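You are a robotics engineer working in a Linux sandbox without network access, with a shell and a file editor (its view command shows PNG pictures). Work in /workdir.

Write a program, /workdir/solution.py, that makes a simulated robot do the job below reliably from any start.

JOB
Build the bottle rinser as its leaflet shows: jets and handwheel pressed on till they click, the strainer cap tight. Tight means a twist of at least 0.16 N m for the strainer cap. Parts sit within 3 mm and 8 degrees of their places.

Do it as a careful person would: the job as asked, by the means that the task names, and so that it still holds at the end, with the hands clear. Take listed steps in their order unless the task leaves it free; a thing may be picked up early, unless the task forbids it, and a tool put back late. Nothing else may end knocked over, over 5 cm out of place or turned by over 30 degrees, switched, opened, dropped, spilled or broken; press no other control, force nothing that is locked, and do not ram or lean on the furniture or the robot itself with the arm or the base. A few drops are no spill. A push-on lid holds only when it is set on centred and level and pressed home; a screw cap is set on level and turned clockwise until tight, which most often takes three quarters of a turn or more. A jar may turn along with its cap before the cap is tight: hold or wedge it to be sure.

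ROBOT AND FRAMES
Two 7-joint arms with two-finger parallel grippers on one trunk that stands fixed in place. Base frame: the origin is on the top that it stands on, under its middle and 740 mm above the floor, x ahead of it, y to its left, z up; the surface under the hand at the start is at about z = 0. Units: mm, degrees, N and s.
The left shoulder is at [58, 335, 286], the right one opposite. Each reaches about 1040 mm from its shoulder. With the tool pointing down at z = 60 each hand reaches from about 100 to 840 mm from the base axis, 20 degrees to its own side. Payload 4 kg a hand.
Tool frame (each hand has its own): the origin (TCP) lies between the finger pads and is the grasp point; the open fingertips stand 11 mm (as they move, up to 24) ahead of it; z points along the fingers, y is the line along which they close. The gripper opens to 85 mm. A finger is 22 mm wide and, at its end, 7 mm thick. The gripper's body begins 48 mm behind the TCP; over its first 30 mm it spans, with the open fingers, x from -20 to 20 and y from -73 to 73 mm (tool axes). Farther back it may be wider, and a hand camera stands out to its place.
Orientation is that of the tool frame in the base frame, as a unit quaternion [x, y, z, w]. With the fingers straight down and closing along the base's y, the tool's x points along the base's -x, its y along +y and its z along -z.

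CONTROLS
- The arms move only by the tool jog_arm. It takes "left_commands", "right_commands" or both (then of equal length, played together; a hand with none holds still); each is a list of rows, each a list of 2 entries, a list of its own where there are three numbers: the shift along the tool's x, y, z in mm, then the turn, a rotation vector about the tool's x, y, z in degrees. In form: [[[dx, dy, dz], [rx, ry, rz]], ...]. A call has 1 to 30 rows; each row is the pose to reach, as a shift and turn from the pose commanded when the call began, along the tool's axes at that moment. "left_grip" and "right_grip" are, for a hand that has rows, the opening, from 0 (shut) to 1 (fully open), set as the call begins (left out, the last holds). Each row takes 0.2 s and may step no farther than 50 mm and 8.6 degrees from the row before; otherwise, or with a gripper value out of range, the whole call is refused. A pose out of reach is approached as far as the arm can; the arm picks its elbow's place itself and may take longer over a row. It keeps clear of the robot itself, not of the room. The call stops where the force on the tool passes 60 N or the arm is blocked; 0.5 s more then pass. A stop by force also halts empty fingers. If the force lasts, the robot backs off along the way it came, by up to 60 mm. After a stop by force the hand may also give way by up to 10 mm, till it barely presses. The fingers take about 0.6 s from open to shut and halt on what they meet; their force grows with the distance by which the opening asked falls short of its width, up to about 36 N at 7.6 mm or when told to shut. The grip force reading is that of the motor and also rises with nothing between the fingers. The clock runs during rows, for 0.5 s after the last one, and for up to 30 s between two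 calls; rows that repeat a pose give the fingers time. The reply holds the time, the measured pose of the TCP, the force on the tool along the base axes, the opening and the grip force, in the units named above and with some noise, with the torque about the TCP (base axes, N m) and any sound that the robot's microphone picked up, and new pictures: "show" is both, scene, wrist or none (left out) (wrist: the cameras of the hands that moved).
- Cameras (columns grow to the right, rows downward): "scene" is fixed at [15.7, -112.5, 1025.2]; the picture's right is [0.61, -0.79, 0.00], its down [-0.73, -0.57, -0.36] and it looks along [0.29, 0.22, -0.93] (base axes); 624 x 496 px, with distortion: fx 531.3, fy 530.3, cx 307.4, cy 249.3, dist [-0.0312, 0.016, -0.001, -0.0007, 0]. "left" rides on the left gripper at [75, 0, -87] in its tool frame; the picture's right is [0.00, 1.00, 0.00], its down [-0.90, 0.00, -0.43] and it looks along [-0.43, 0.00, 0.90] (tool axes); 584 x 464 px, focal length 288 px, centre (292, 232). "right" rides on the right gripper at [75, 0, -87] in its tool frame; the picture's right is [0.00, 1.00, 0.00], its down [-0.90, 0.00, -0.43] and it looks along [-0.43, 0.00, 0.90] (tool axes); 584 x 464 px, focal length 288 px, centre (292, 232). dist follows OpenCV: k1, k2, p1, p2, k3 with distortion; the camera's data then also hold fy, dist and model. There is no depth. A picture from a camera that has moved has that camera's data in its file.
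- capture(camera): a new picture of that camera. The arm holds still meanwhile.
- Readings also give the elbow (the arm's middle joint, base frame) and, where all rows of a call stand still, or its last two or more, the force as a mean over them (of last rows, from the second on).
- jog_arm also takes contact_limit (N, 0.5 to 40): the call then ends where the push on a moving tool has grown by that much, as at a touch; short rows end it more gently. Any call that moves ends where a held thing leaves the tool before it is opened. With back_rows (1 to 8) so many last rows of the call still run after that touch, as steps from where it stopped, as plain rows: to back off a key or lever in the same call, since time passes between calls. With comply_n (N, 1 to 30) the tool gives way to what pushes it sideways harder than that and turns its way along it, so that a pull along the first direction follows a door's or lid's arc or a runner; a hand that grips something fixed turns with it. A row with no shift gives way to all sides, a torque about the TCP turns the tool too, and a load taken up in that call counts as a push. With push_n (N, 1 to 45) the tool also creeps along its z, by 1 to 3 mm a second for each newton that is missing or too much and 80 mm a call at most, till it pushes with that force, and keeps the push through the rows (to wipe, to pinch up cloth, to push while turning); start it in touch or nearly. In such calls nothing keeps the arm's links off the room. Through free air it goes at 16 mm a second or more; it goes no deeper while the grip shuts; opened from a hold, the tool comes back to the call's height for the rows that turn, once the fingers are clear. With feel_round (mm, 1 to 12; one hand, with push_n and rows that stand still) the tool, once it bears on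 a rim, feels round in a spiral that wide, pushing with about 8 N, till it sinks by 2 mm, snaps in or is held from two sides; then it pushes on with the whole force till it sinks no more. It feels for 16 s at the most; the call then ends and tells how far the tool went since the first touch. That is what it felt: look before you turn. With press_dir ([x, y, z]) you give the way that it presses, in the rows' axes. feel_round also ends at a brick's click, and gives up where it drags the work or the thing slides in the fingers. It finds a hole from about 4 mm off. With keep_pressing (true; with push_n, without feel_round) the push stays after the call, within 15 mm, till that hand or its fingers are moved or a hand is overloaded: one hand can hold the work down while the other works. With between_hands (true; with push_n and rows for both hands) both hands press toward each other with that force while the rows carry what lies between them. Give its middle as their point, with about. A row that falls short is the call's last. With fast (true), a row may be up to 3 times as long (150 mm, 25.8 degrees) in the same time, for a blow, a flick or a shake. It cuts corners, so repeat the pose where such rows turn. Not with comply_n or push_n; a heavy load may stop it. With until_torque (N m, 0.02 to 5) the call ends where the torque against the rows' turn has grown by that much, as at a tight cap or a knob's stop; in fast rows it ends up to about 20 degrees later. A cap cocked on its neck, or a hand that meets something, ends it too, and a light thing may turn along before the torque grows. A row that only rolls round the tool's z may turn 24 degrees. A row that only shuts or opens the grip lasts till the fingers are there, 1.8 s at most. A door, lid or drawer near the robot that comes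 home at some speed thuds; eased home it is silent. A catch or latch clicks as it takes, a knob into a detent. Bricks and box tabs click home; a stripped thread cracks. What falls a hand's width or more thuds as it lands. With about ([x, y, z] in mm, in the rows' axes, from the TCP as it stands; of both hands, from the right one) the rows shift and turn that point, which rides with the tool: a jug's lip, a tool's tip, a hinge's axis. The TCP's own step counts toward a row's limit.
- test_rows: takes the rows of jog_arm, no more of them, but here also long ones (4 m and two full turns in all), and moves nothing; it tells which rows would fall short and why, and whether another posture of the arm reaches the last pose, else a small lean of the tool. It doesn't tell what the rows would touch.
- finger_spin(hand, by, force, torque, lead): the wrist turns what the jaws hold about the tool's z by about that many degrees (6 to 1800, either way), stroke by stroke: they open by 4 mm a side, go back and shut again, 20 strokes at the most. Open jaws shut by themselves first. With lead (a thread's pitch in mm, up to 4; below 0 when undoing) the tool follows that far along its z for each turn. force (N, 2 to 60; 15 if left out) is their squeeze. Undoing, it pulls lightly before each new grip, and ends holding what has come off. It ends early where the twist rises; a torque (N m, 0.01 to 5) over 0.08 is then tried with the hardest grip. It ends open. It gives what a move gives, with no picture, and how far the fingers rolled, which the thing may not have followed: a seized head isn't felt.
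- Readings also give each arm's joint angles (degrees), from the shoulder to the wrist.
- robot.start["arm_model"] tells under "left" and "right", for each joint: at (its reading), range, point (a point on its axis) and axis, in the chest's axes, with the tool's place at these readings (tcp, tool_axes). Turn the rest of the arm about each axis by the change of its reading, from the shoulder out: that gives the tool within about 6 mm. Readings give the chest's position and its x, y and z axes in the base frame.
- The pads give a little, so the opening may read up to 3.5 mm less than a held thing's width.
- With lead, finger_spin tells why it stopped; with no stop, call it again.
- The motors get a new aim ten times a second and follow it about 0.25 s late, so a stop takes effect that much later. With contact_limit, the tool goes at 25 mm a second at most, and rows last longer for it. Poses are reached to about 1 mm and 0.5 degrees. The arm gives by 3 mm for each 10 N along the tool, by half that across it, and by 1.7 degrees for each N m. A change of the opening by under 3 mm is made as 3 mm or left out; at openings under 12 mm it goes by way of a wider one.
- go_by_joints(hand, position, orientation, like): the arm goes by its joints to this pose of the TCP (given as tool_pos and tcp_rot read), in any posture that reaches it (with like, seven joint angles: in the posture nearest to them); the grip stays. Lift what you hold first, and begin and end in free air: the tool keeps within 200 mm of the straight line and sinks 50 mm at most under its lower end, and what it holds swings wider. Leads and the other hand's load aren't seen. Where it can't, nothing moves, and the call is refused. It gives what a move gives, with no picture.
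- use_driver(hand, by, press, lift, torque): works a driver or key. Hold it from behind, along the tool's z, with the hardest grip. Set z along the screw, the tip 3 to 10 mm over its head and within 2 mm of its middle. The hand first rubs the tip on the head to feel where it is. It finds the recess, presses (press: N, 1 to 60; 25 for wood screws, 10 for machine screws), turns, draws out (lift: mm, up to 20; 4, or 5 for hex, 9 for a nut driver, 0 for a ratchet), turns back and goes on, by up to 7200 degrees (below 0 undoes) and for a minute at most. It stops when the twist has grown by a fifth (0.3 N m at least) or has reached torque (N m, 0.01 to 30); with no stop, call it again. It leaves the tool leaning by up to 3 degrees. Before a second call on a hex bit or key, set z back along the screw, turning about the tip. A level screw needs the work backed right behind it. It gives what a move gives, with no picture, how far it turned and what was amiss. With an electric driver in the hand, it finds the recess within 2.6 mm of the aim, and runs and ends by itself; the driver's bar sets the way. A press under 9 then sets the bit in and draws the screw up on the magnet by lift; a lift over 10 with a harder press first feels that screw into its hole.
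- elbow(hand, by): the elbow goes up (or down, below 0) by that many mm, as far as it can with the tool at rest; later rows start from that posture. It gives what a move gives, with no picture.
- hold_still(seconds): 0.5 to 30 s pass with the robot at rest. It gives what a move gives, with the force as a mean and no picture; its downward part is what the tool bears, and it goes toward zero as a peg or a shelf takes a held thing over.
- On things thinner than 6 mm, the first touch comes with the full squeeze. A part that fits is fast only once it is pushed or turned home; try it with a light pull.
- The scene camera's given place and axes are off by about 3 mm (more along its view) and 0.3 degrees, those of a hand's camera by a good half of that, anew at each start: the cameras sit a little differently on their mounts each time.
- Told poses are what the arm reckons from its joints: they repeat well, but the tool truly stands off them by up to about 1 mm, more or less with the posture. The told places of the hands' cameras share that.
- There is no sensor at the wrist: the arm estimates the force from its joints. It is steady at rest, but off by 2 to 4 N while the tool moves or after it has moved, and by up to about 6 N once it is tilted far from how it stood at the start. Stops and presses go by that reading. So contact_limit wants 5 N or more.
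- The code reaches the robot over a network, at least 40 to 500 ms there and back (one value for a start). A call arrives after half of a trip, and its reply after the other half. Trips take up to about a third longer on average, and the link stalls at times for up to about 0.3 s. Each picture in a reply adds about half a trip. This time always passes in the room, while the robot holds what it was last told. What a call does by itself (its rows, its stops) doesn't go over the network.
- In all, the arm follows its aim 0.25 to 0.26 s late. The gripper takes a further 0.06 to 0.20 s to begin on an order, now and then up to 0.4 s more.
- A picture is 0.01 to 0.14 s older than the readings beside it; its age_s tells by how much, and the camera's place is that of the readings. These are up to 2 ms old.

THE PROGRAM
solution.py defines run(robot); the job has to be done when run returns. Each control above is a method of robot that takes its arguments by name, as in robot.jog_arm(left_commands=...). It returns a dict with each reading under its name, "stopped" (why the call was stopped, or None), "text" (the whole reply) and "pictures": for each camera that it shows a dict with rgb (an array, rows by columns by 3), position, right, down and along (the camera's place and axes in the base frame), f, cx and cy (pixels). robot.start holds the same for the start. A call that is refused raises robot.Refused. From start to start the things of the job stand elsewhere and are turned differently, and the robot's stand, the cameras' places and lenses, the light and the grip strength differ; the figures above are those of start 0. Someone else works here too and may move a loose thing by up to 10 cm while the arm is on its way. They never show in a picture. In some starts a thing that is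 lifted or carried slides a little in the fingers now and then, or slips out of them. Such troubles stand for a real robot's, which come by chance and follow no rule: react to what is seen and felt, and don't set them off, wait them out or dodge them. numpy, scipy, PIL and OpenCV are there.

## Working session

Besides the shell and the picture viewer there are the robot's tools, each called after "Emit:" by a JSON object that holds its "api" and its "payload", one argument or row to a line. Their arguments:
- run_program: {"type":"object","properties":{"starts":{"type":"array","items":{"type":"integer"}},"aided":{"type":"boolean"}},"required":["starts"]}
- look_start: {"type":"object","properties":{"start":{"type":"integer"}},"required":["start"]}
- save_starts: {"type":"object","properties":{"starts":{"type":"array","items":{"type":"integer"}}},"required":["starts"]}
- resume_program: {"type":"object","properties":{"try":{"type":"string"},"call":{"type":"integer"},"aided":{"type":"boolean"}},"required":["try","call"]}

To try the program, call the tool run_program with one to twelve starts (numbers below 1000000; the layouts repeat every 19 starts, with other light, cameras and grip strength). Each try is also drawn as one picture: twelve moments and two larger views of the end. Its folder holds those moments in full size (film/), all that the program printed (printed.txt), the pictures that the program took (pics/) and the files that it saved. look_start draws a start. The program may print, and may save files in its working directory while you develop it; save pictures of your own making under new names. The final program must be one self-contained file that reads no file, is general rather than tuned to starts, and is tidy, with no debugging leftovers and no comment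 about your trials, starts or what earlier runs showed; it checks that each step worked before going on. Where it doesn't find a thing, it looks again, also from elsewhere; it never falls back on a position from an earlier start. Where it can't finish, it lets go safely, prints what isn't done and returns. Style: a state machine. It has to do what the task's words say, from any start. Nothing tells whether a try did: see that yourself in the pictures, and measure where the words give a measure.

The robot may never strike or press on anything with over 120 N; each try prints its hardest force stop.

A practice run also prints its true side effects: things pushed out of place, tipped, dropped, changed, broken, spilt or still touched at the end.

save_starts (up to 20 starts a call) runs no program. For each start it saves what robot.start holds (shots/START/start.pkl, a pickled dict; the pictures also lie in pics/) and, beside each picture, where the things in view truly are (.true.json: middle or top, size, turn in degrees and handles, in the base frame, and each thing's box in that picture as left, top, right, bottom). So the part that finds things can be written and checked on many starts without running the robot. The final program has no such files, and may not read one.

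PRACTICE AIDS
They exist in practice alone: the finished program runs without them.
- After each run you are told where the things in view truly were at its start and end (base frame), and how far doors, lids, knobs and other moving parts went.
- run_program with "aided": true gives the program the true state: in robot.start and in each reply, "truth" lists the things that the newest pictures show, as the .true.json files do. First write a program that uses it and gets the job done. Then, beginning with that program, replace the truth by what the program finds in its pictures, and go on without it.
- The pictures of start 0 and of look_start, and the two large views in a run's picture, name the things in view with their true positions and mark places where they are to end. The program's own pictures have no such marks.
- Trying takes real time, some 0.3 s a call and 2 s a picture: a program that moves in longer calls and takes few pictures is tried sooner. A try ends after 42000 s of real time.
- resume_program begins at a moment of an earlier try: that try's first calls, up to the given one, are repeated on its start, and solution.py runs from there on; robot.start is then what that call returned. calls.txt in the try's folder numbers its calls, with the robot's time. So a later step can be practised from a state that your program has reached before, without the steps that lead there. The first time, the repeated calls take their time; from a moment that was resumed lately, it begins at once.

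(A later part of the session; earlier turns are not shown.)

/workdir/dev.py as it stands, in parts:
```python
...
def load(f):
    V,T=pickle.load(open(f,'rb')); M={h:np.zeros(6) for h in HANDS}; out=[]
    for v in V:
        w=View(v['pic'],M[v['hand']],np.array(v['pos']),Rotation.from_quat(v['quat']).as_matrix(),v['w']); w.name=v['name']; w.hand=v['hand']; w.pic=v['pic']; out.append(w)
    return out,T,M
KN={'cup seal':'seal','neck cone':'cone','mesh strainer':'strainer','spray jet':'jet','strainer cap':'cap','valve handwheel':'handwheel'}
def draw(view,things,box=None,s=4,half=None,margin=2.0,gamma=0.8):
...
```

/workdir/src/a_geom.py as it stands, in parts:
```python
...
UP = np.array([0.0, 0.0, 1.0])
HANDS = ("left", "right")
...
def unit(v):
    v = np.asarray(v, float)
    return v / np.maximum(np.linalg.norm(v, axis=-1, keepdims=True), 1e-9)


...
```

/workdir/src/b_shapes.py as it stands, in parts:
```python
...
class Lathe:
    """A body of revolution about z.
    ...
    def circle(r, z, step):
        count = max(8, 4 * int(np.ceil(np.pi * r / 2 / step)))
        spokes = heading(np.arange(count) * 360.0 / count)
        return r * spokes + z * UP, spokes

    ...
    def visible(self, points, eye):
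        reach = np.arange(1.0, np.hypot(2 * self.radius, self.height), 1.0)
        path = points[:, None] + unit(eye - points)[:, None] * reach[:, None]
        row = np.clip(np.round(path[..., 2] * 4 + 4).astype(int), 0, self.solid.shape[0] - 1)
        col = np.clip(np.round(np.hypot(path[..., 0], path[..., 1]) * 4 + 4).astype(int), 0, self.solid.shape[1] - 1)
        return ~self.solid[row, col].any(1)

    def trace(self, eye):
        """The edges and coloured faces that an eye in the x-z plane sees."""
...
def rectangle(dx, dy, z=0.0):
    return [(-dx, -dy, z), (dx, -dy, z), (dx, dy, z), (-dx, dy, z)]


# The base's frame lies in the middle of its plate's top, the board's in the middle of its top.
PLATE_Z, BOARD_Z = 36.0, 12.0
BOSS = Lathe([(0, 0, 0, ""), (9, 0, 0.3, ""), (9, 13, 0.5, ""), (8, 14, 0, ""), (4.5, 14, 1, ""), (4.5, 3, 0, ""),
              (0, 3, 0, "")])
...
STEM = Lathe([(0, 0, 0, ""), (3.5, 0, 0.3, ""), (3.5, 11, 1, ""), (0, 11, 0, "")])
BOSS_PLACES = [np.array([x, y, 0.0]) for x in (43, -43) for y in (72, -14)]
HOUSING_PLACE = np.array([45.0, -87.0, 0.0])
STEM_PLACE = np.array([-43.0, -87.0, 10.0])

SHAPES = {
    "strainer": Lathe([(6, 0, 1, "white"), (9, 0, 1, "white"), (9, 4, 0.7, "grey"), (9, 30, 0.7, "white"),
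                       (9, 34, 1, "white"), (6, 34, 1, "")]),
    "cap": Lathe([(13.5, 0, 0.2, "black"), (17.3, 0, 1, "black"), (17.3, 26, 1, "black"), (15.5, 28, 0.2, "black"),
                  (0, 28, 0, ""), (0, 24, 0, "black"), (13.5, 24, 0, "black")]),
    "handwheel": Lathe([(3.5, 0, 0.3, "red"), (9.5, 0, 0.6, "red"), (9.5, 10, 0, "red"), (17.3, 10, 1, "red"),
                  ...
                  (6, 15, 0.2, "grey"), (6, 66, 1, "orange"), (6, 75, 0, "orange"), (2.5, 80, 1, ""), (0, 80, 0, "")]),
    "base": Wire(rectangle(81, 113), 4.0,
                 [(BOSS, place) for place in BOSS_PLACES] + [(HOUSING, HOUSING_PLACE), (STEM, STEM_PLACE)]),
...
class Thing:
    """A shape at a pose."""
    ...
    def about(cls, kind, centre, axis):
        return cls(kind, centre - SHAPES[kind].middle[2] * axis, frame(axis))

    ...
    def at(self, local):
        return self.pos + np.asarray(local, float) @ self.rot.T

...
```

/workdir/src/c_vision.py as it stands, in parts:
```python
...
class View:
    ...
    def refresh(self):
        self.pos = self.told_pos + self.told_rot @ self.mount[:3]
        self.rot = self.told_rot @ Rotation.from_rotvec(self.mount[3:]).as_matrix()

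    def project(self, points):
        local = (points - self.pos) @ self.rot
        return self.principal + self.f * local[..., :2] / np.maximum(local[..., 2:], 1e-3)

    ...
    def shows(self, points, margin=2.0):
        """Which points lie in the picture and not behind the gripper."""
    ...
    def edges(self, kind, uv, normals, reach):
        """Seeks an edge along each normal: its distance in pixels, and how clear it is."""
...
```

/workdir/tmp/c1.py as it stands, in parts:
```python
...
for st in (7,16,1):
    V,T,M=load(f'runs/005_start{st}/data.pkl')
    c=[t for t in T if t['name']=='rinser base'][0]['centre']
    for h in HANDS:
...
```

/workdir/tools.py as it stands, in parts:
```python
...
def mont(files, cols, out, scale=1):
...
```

View /workdir/tmp/a.png

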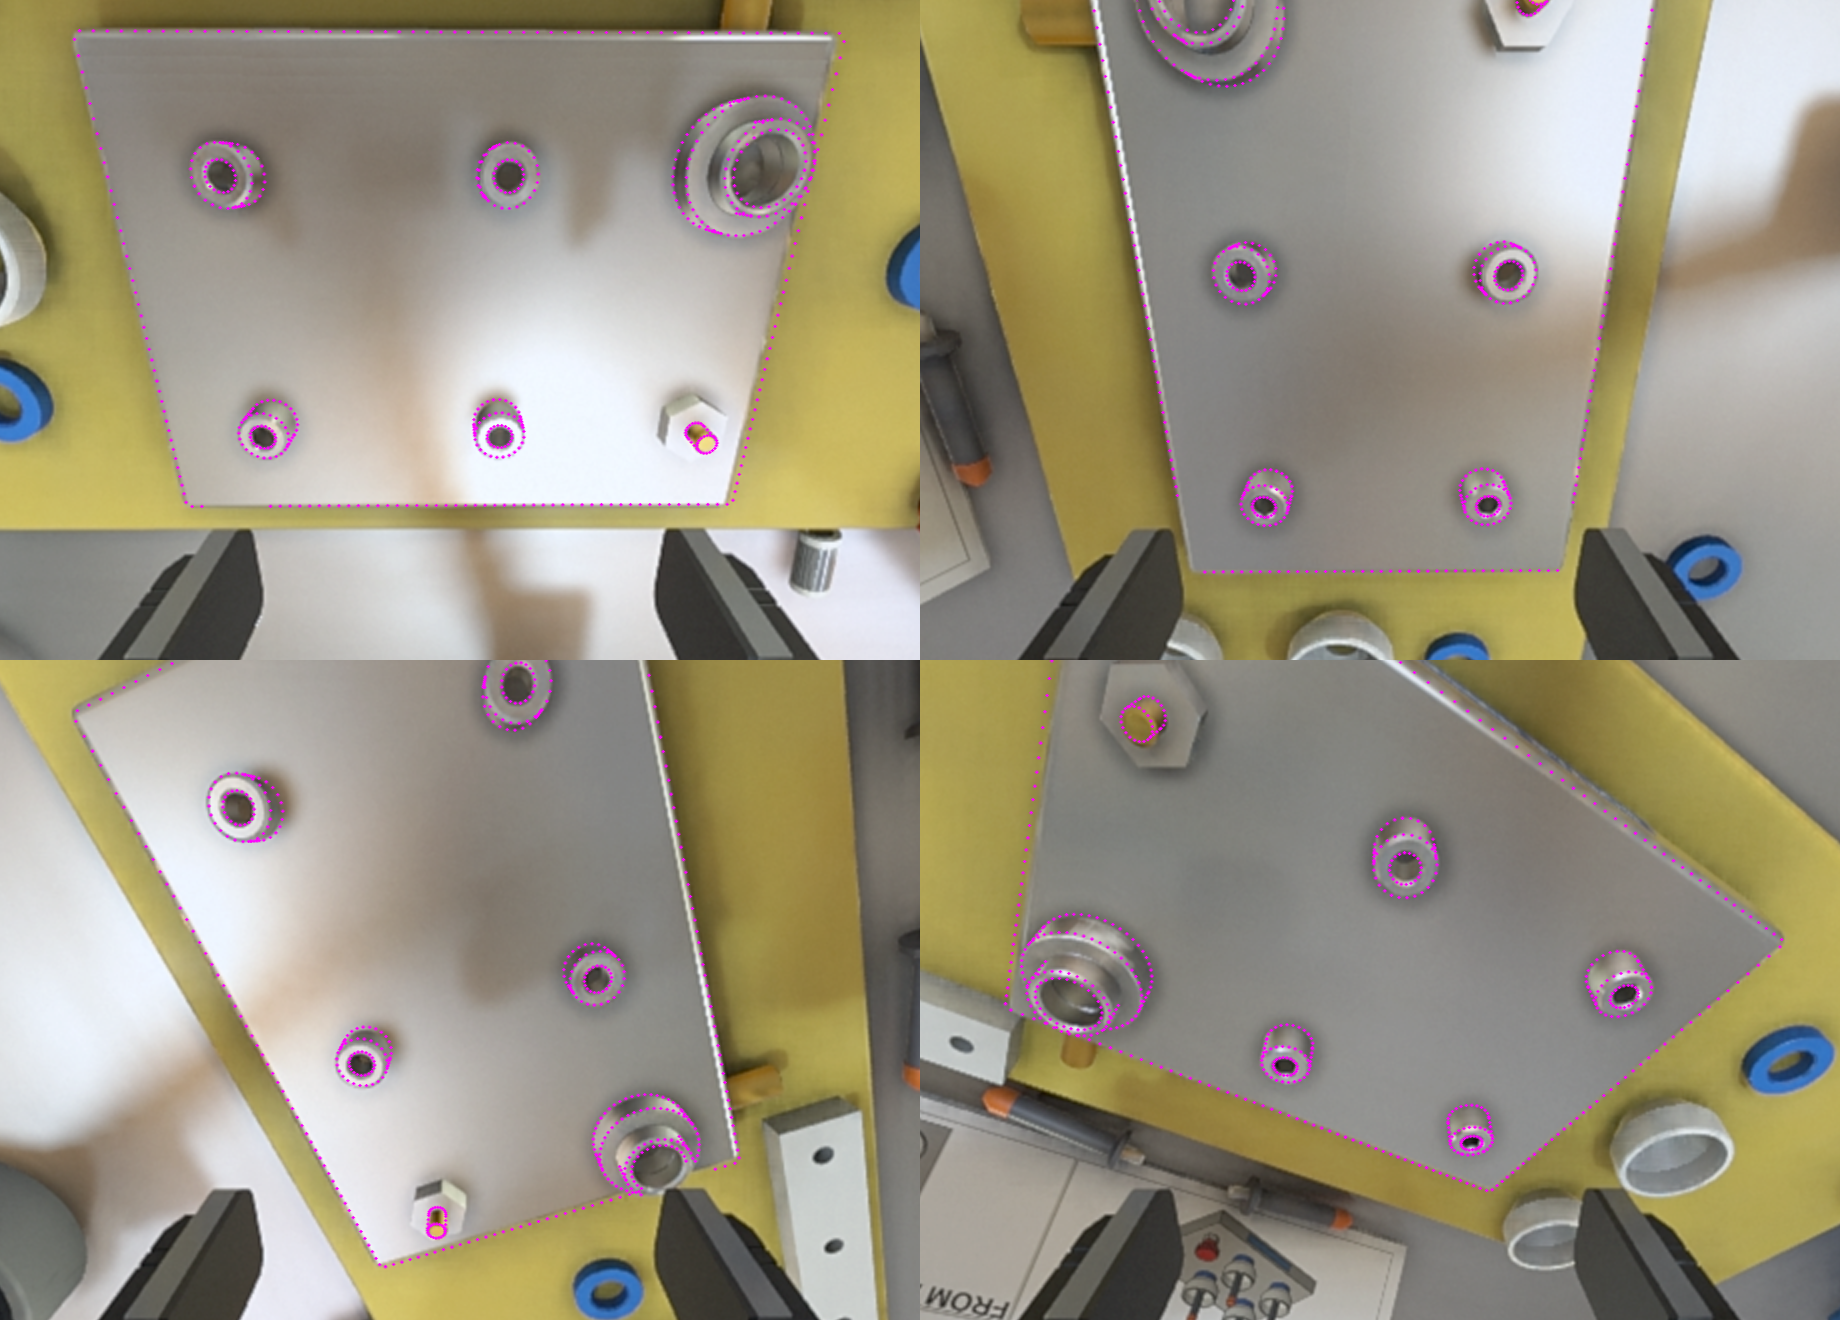

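```bash
cd /workdir; cat >> dev.py <<'E'
def ringfit(pairs,kind,place,r,z,shape,reach=1.5,free=(1,1,1,1)):
    # pairs: (view,thing); returns refined x,y,z,r of one edge circle
    x=np.array([place[0],place[1],place[2]+z,r],float)
    for it in range(5):
        A=[];b=[];w=[]
        for v,t in pairs:
            ring0,sp=Lathe.circle(r,z,1.5)
            vis=shape.visible(ring0,(v.pos-t.pos)@t.rot-place)
            P=t.at(x[:3]+x[3]*sp); k=vis&v.shows(P)
            if k.sum()<4: continue
            P=P[k]; sp=sp[k]; uv=v.project(P)
            n=unit(v.project(P+0.1*np.cross(UP,sp)@t.rot.T)-uv)[:,::-1]*(1,-1)
            off,cl=v.edges(kind,uv,n,reach)
            J=[np.sum((v.project(P+0.01*d@t.rot.T)-uv)*n,1)*100 for d in (np.eye(3)[0],np.eye(3)[1],UP,sp)]
            A.append(np.stack(J,1)*free); b.append(off); w.append(cl)
        if not A: return None
        A,b,w=map(np.concatenate,(A,b,w)); ww=w/(1+(b/0.8)**2)**2
        x+=np.linalg.solve(A.T*ww@A+np.eye(4)*0.5,A.T*ww@b)
    return x.round(2).tolist(), len(b), round(float(w.mean()),2), round(float(np.median(np.abs(b[w>0.3]))),2)
E
sed -i 's/for y in (72, -14)/for y in (73, -13)/; s/\[45.0, -87.0, 0.0\]/[45.0, -86.0, 0.0]/; s/\[-43.0, -87.0, 10.0\]/[-43.0, -86.0, 10.0]/' src/b_shapes.py
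cat > tmp/c2.py <<'E'
from dev import *
pairs=[]
for st in (7,16,1):
    V,T,M=load(f'runs/005_start{st}/data.pkl')
    c=[t for t in T if t['name']=='rinser base'][0]['centre']
    for h in HANDS:
        vs=[v for v in V if v.hand==h and v.name=='base']
        b=Thing('base',[c[0]-12,c[1],36],np.eye(3))
        b=fit(b,vs,[20,20,3,.05,.05,5],(6,6,4,4,3,3,2,2,2,2),calibrate=True)
        print(st,h,c,b.pos,Rotation.from_matrix(b.rot).as_rotvec(degrees=True),M[h][:3],np.degrees(M[h][3:]))
        pairs+=[(v,b) for v in vs]
for post,place in SHAPES['base'].posts[1:]:
    for (r,z),w in zip(post.rz,post.edge_weights):
        if w: print(place,r,z,ringfit(pairs,'base',place,r,z,post,2))
W=SHAPES['base']
for tan in ([1,0,0],[0,1,0],[-1,0,0],[0,-1,0]):
    k=W.tangents@tan>0.9; out=np.cross(tan,UP); A=[];B=[]
    for v,t in pairs:
        P=t.at(W.points[k]); P=P[v.shows(P)]
        if len(P)<4: continue
        uv=v.project(P); n=unit(v.project(P+0.1*t.rot@tan)-uv)[:,::-1]*(1,-1)
        off,cl=v.edges('base',uv,n,3)
        J=np.stack([np.sum((v.project(P+0.01*t.rot@d)-uv)*n,1)*100 for d in (out,UP)],1)
        A.append(np.median(J,0)); B.append(np.median(off))
    A=np.array(A);B=np.array(B); x=np.linalg.lstsq(A,B,rcond=None)[0]; print(out,x,np.std(B-A@x))
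E
python3 - < tmp/c2.py
```

```text
7 left [288.0, 50.0, 36.0] [276.37  46.63  37.73] [ 0.01 -0.06  0.28] [ 0.81  0.38 -2.95] [-0.09  0.05 -0.16]
7 right [288.0, 50.0, 36.0] [277.97  47.86  37.18] [ 0.04 -0.04  0.16] [ 0.25  0.65 -2.96] [0.15 0.01 0.13]
16 left [338.0, 100.0, 36.0] [327.28  98.16  38.58] [ 0.02 -0.07  0.17] [-0.41 -0.97  1.85] [-0.12  0.09 -0.07]
16 right [338.0, 100.0, 36.0] [327.27  97.56  36.77] [ 0.06 -0.04  0.11] [-1.21  2.49 -0.41] [0.17 0.03 0.13]
1 left [288.0, 0.0, 36.0] [276.53  -2.07  37.01] [ 0.03 -0.05  0.15] [-1.17  0.16 -7.16] [-0.17  0.06  0.13]
1 right [288.0, 0.0, 36.0] [277.33  -2.76  37.38] [ 0.06 -0.03  0.01] [ 0.61  2.86 -1.37] [0.04 0.13 0.19]
[ 43. -13.   0.] 9.0 0.0 ([42.89, -13.43, 1.11, 9.04], 584, 0.86, 0.3)
[ 43. -13.   0.] 9.0 13.0 ([42.89, -13.4, 12.99, 9.02], 1200, 0.91, 0.35)
[ 43. -13.   0.] 4.5 14.0 ([42.78, -13.37, 13.21, 4.08], 600, 0.99, 0.32)
[-43.  73.   0.] 9.0 0.0 ([-43.38, 73.32, 1.17, 9.06], 629, 0.87, 0.29)
[-43.  73.   0.] 9.0 13.0 ([-43.39, 73.15, 13.02, 8.97], 1200, 0.87, 0.43)
[-43.  73.   0.] 4.5 14.0 ([-43.35, 72.89, 13.87, 4.1], 600, 0.98, 0.46)
[-43. -13.   0.] 9.0 0.0 ([-43.56, -13.28, 0.95, 8.85], 624, 0.94, 0.3)
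[-43. -13.   0.] 9.0 13.0 ([-43.34, -13.17, 12.29, 8.85], 1200, 0.82, 0.59)
[-43. -13.   0.] 4.5 14.0 ([-43.69, -13.26, 13.32, 4.3], 600, 0.99, 0.4)
[ 45. -86.   0.] 19.0 0.0 ([44.71, -85.77, 1.19, 19.12], 1045, 0.86, 0.29)
[ 45. -86.   0.] 19.0 12.0 ([44.86, -85.9, 12.38, 19.15], 1742, 0.87, 0.42)
[ 45. -86.   0.] 12.5 24.0 ([45.14, -85.92, 24.31, 12.18], 1380, 0.82, 0.92)
[ 45. -86.   0.] 10.0 24.0 ([44.85, -85.8, 23.68, 10.27], 1073, 0.91, 0.52)
[-43. -86.  10.] 3.5 0.0 ([-42.76, -85.7, 11.24, 3.57], 265, 0.96, 0.36)
[-43. -86.  10.] 3.5 11.0 ([-43.05, -85.88, 20.76, 3.35], 446, 0.96, 0.6)
[ 0. -1.  0.] [ 0.8  -1.88] 1.2716316026077639
[1. 0. 0.] [ 0.46 -0.3 ] 0.604344189310995
[ 0.  1. -0.] [-0.95  3.19] 0.6266319016129673
[-1.  0.  0.] [ 0.   -0.56] 0.4458045681449549
```

```bash
cd /workdir; python3 - <<'E'
s=open('src/b_shapes.py').read()
a=s.index('BOSS = Lathe'); b=s.index('SHAPES = {')
s=s[:a]+'''BOSS = Lathe([(0, 0, 0, ""), (9, 0, 0.5, ""), (9, 12, 0.5, ""), (8, 13, 0, ""), (4.2, 13, 0, ""), (4.2, 12.5, 1, ""),
              (4.2, 2, 0, ""), (0, 2, 0, "")])
HOUSING = Lathe([(0, 0, 0, ""), (19, 0, 0.5, ""), (19, 11.5, 0.5, ""), (12.5, 12, 0, ""), (12.5, 23, 0.5, ""),
                 (10.2, 23, 1, ""), (10.2, 4, 0, ""), (0, 4, 0, "")])
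STEM = Lathe([(0, 0, 0, ""), (3.5, 0, 0.5, ""), (3.5, 10, 1, ""), (0, 10, 0, "")])
BOSS_PLACES = [np.array([x, y, 0.0]) for x in (43, -43) for y in (71, -15)]
HOUSING_PLACE = np.array([45.0, -88.0, 0.0])
STEM_PLACE = np.array([-43.0, -88.0, 10.0])

'''+s[b:]
s=s.replace('rectangle(81, 113)','rectangle(82, 113, -1)')
open('src/b_shapes.py','w').write(s)
E
sed -i 's/c\[0\]-12/c[0]-11/' tmp/c2.py; python3 - < tmp/c2.py
```

```text
7 left [288.0, 50.0, 36.0] [276.16  48.75  37.99] [0.07 0.01 0.3 ] [ 0.25  0.03 -2.6 ] [-0.12  0.19 -0.1 ]
7 right [288.0, 50.0, 36.0] [277.8   49.94  37.46] [ 0.08 -0.    0.25] [-0.39  0.28 -2.84] [0.08 0.2  0.1 ]
16 left [338.0, 100.0, 36.0] [326.96 100.27  38.68] [ 0.1  -0.    0.11] [-0.87 -0.81  2.4 ] [0.02 0.15 0.05]
16 right [338.0, 100.0, 36.0] [327.05  99.65  37.55] [0.11 0.03 0.31] [-1.46  2.46 -0.5 ] [ 0.14  0.13 -0.07]
1 left [288.0, 0.0, 36.0] [276.29   0.13  37.43] [0.1  0.01 0.23] [-1.68 -0.26 -6.88] [-0.22  0.19  0.07]
1 right [288.0, 0.0, 36.0] [277.16  -0.67  37.71] [0.12 0.03 0.06] [-0.2   2.81 -1.3 ] [0.07 0.36 0.22]
[ 43. -15.   0.] 9.0 0.0 ([43.08, -15.49, 0.73, 9.09], 585, 0.86, 0.29)
[ 43. -15.   0.] 9.0 12.0 ([43.12, -15.49, 12.46, 9.03], 1200, 0.9, 0.32)
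[ 43. -15.   0.] 4.2 12.5 ([42.97, -15.43, 12.66, 4.07], 600, 0.99, 0.31)
[-43.  71.   0.] 9.0 0.0 ([-43.15, 71.19, 0.45, 9.04], 629, 0.87, 0.26)
[-43.  71.   0.] 9.0 12.0 ([-43.23, 71.03, 12.31, 8.98], 1200, 0.87, 0.37)
[-43.  71.   0.] 4.2 12.5 ([-43.23, 70.98, 12.73, 4.03], 600, 0.98, 0.39)
[-43. -15.   0.] 9.0 0.0 ([-43.33, -15.38, 0.43, 8.89], 624, 0.94, 0.27)
[-43. -15.   0.] 9.0 12.0 ([-43.17, -15.21, 11.71, 8.83], 1200, 0.83, 0.65)
[-43. -15.   0.] 4.2 12.5 ([-43.49, -15.36, 12.52, 4.3], 600, 0.99, 0.37)
[ 45. -88.   0.] 19.0 0.0 ([44.92, -87.84, 0.74, 19.11], 1045, 0.86, 0.29)
[ 45. -88.   0.] 19.0 11.5 ([45.1, -87.97, 11.93, 19.16], 1757, 0.87, 0.42)
[ 45. -88.   0.] 12.5 23.0 ([45.0, -87.84, 21.81, 12.71], 1393, 0.88, 0.39)
[ 45. -88.   0.] 10.2 23.0 ([45.04, -87.83, 23.13, 10.27], 1077, 0.91, 0.45)
[-43. -88.  10.] 3.5 0.0 ([-42.56, -87.85, 10.7, 3.6], 266, 0.96, 0.35)
[-43. -88.  10.] 3.5 10.0 ([-42.96, -87.8, 20.1, 3.39], 451, 0.96, 0.6)
[ 0. -1.  0.] [-0.32 -0.83] 0.47186318745221095
[1. 0. 0.] [ 0.09 -0.81] 0.3911229088241787
[ 0.  1. -0.] [0.4  0.02] 0.24953800539528947
[-1.  0.  0.] [-0.49 -1.25] 0.7923369803800011
```

```bash
cd /workdir; python3 - <<'E'
s=open('src/b_shapes.py').read()
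a=s.index('PLATE_Z, BOARD_Z'); b=s.index('SHAPES = {')
s=s[:a]+'''PLATE_Z, BOARD_Z = 38.0, 12.0
BOSS = Lathe([(0, 0, 0, ""), (9, 0, 0.5, ""), (9, 11.7, 0.5, ""), (8, 12.2, 0, ""), (4.1, 12.2, 1, ""), (4.1, 2, 0, ""),
              (0, 2, 0, "")])
HOUSING = Lathe([(0, 0, 0, ""), (19.1, 0, 0.5, ""), (19.1, 11.5, 0.5, ""), (12.7, 12, 0, ""), (12.7, 21.4, 0.7, ""),
                 (12, 22.4, 0, ""), (10.2, 22.4, 0.7, ""), (10.2, 4, 0, ""), (0, 4, 0, "")])
STEM = Lathe([(0, 0, 0, ""), (3.5, 0, 0.5, ""), (3.5, 9.7, 1, ""), (0, 9.7, 0, "")])
BOSS_PLACES = [np.array([x, y, 0.0]) for x in (43.1, -43.1) for y in (71.0, -15.2)]
HOUSING_PLACE = np.array([45.0, -88.0, 0.0])
STEM_PLACE = np.array([-43.0, -88.0, 10.0])

'''+s[b:]
s=s.replace('rectangle(82, 113, -1)','rectangle(82, 113, -1.5)')
open('src/b_shapes.py','w').write(s)
E
cat >> dev.py <<'E'
def calib(V,T):
    c=[t for t in T if t['name']=='rinser base'][0]['centre']
    for h in HANDS:
        b=fit(Thing('base',[c[0]-11,c[1],38],np.eye(3)),[v for v in V if v.hand==h and v.name=='base'],[20,20,3,.05,.05,5],(6,6,4,4,3,3,2,2,2,2),calibrate=True)
    for v in V: v.refresh()
    return b
E
cat > tmp/c3.py <<'E'
from dev import *
pairs={k:[] for k in KN.values()}; ims=[]
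for st in (7,16,1):
    V,T,M=load(f'runs/005_start{st}/data.pkl'); b=calib(V,T); print(b.pos)
    for t in T:
        if t['name'] not in KN or t['tilt']: continue
        k=KN[t['name']]; th=Thing.about(k,np.array(t['centre']),UP)
        vs=[v for v in V if v.name==t['name'] and np.linalg.norm(v.tool_pos+v.tool_rot@[15,0,85]-[0,0,25]-th.centre)<42]
        vs+=[v for v in V if v.name=='base' and v.trace(th)[4]>0.9]
        if not vs: continue
        f=fit(th,vs,[3,3,.2,.05,.05,1]); print(k,(f.pos-th.pos).round(1),end='; ')
        pairs[k]+=[(v,f) for v in vs]
        if k=='cone': ims+=[draw(v,[f],half=62,s=3) for v in vs[-2:]]
    print()
for k,p in pairs.items():
    if not p: continue
    S=SHAPES[k]
    for (r,z),w in zip(S.rz,S.edge_weights):
        if w: print(k,r,z,ringfit(p,k,np.zeros(3),r,z,S,2,(0,0,1,1)))
mont(ims[:10],5,'tmp/a.png')
E
python3 - < tmp/c3.py
```

```text
[277.77  49.92  38.01]
seal [-0.5 -0.4  0.1]; cone [-1.6 -0.9  0. ]; seal [-1.2 -0.4  0.1]; cone [-1.2 -0.6  0.1]; cone [-1.1 -0.4  0.2]; seal [1.  0.3 0.3]; cone [-1.  -0.5  0.2]; cap [0.9 0.5 0.4]; handwheel [1.1 0.8 0. ]; 
[327.06  99.63  38.03]
seal [ 0.4  1.  -0. ]; cone [-0.8  0.5  0.2]; seal [-0.5  0.6  0. ]; cone [-0.6  0.6  0.3]; seal [-0.6  1.4  0. ]; cone [-0.6  0.7  0.2]; strainer [0.  0.3 0.1]; cap [0.1 0.3 0.1]; handwheel [ 0.1 -0.1  0. ]; 
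[277.16  -0.69  38.22]
seal [-0.4  0.6 -0. ]; cone [-0.6  0.4  0.1]; seal [-1.1  0.8  0.1]; cone [-0.8  1.   0.3]; seal [-0.6  0.8  0.1]; cone [-0.9  0.7  0. ]; seal [-0.1 -0.4  0.1]; cone [-0.8  0.8  0.1]; strainer [-0.4  0.   0.2]; handwheel [ 0.2 -0.2  0. ]; 
seal 9.5 0.0 ([0.0, 0.0, 1.29, 9.5], 644, 0.96, 0.68)
seal 17.0 0.0 ([0.0, 0.0, 0.91, 16.65], 1710, 0.91, 0.62)
seal 17.0 9.0 ([0.0, 0.0, 8.69, 17.09], 3363, 0.94, 0.54)
seal 9.5 9.0 ([0.0, 0.0, 8.66, 9.02], 1880, 0.9, 0.64)
cone 9.8 0.0 ([0.0, 0.0, 1.32, 9.55], 547, 0.96, 0.54)
cone 15.0 0.0 ([0.0, 0.0, -1.38, 14.21], 148, 0.72, 0.72)
cone 22.0 8.0 ([0.0, 0.0, 11.57, 24.96], 497, 0.87, 0.76)
cone 26.0 19.0 ([0.0, 0.0, 17.49, 26.57], 1557, 0.78, 0.74)
cone 26.0 28.0 ([0.0, 0.0, 28.39, 25.8], 3455, 0.97, 0.46)
cone 23.0 28.0 ([0.0, 0.0, 28.34, 22.85], 3100, 0.97, 0.43)
cone 14.0 5.0 ([0.0, 0.0, 4.89, 13.78], 1313, 0.45, 0.83)
cone 9.8 5.0 ([0.0, 0.0, 4.38, 9.12], 971, 0.97, 0.39)
strainer 6.0 0.0 None
strainer 9.0 0.0 ([0.0, 0.0, 0.97, 9.46], 167, 0.85, 0.45)
strainer 9.0 4.0 ([0.0, 0.0, 3.34, 8.23], 167, 0.94, 0.31)
strainer 9.0 30.0 ([0.0, 0.0, 30.08, 8.6], 168, 0.98, 0.77)
strainer 9.0 34.0 ([0.0, 0.0, 34.22, 9.11], 320, 0.97, 0.34)
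strainer 6.0 34.0 ([0.0, 0.0, 34.71, 5.55], 224, 0.99, 0.37)
cap 13.5 0.0 None
cap 17.3 0.0 ([0.0, 0.0, 2.1, 17.4], 223, 0.95, 0.45)
cap 17.3 26.0 ([0.0, 0.0, 26.92, 17.37], 409, 0.97, 0.27)
cap 15.5 28.0 ([0.0, 0.0, 29.04, 15.6], 408, 0.95, 0.39)
handwheel 3.5 0.0 None
handwheel 9.5 0.0 ([0.0, 0.0, 1.05, 9.78], 126, 0.88, 0.73)
handwheel 17.3 10.0 ([0.0, 0.0, 9.81, 16.85], 427, 0.83, 0.82)
handwheel 17.3 22.0 ([0.0, 0.0, 21.9, 17.3], 836, 0.87, 0.46)
```

View /workdir/tmp/a.png

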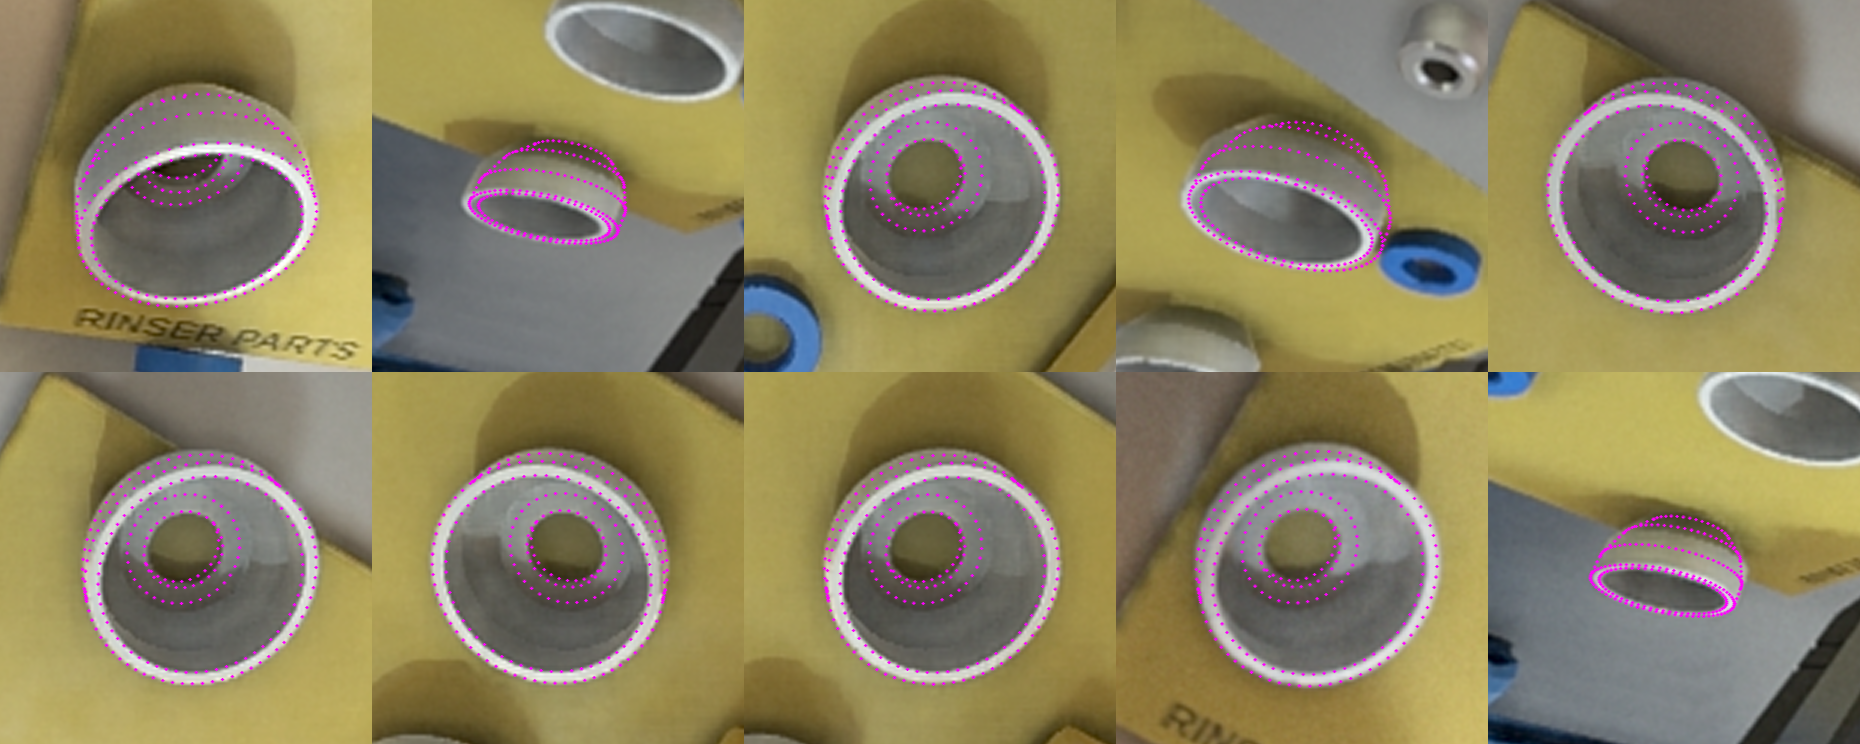

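```bash
cd /workdir; cat > tmp/c4.py <<'E'
from dev import *
for st in (7,16,1):
    V,T,M=load(f'runs/005_start{st}/data.pkl'); b=calib(V,T)
    for h in HANDS:
        A=[];B=[];W=[]
        vs=[v for v in V if v.hand==h and v.name=='base']
        bb=fit(b,vs,[3,3,3,.05,.05,1])
        for i,v in enumerate(vs):
            P,uv,n,w,_=v.trace(bb); off,cl=v.edges('base',uv,n,2)
            local=(P-v.pos)@v.rot; xy=local[:,:2]/local[:,2:]
            pull=np.hstack([n,-np.sum(n*xy,1,keepdims=True)])*v.f/local[:,2:]
            J=np.zeros((len(P),6*len(vs)+2)); J[:,6*i:6*i+6]=np.hstack([pull,np.cross(local,pull)])
            J[:,-2]=v.f*np.sum(n*xy,1); J[:,-1]=J[:,-2]*np.sum(xy**2,1)
            A.append(J);B.append(off);W.append(w*cl)
        A,B,W=map(np.concatenate,(A,B,W)); W=W/(1+(B/0.8)**2)**2
        x=np.linalg.solve(A.T*W@A,A.T*W@B); print(st,h,M[h][:3],'df',x[-2].round(4),'k1',x[-1].round(4))
E
python3 - < tmp/c4.py
```

```text
7 left [ 0.33  0.29 -2.91] df -0.0053 k1 -0.0027
7 right [-0.38  0.43 -3.06] df 0.0019 k1 -0.0007
16 left [-0.83 -0.75  2.12] df -0.0024 k1 0.0007
16 right [-1.33  2.4  -0.6 ] df 0.0008 k1 -0.0006
1 left [-1.7  -0.1  -7.22] df -0.0046 k1 -0.0021
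1 right [ 0.06  2.73 -1.44] df 0.0006 k1 -0.0021
```

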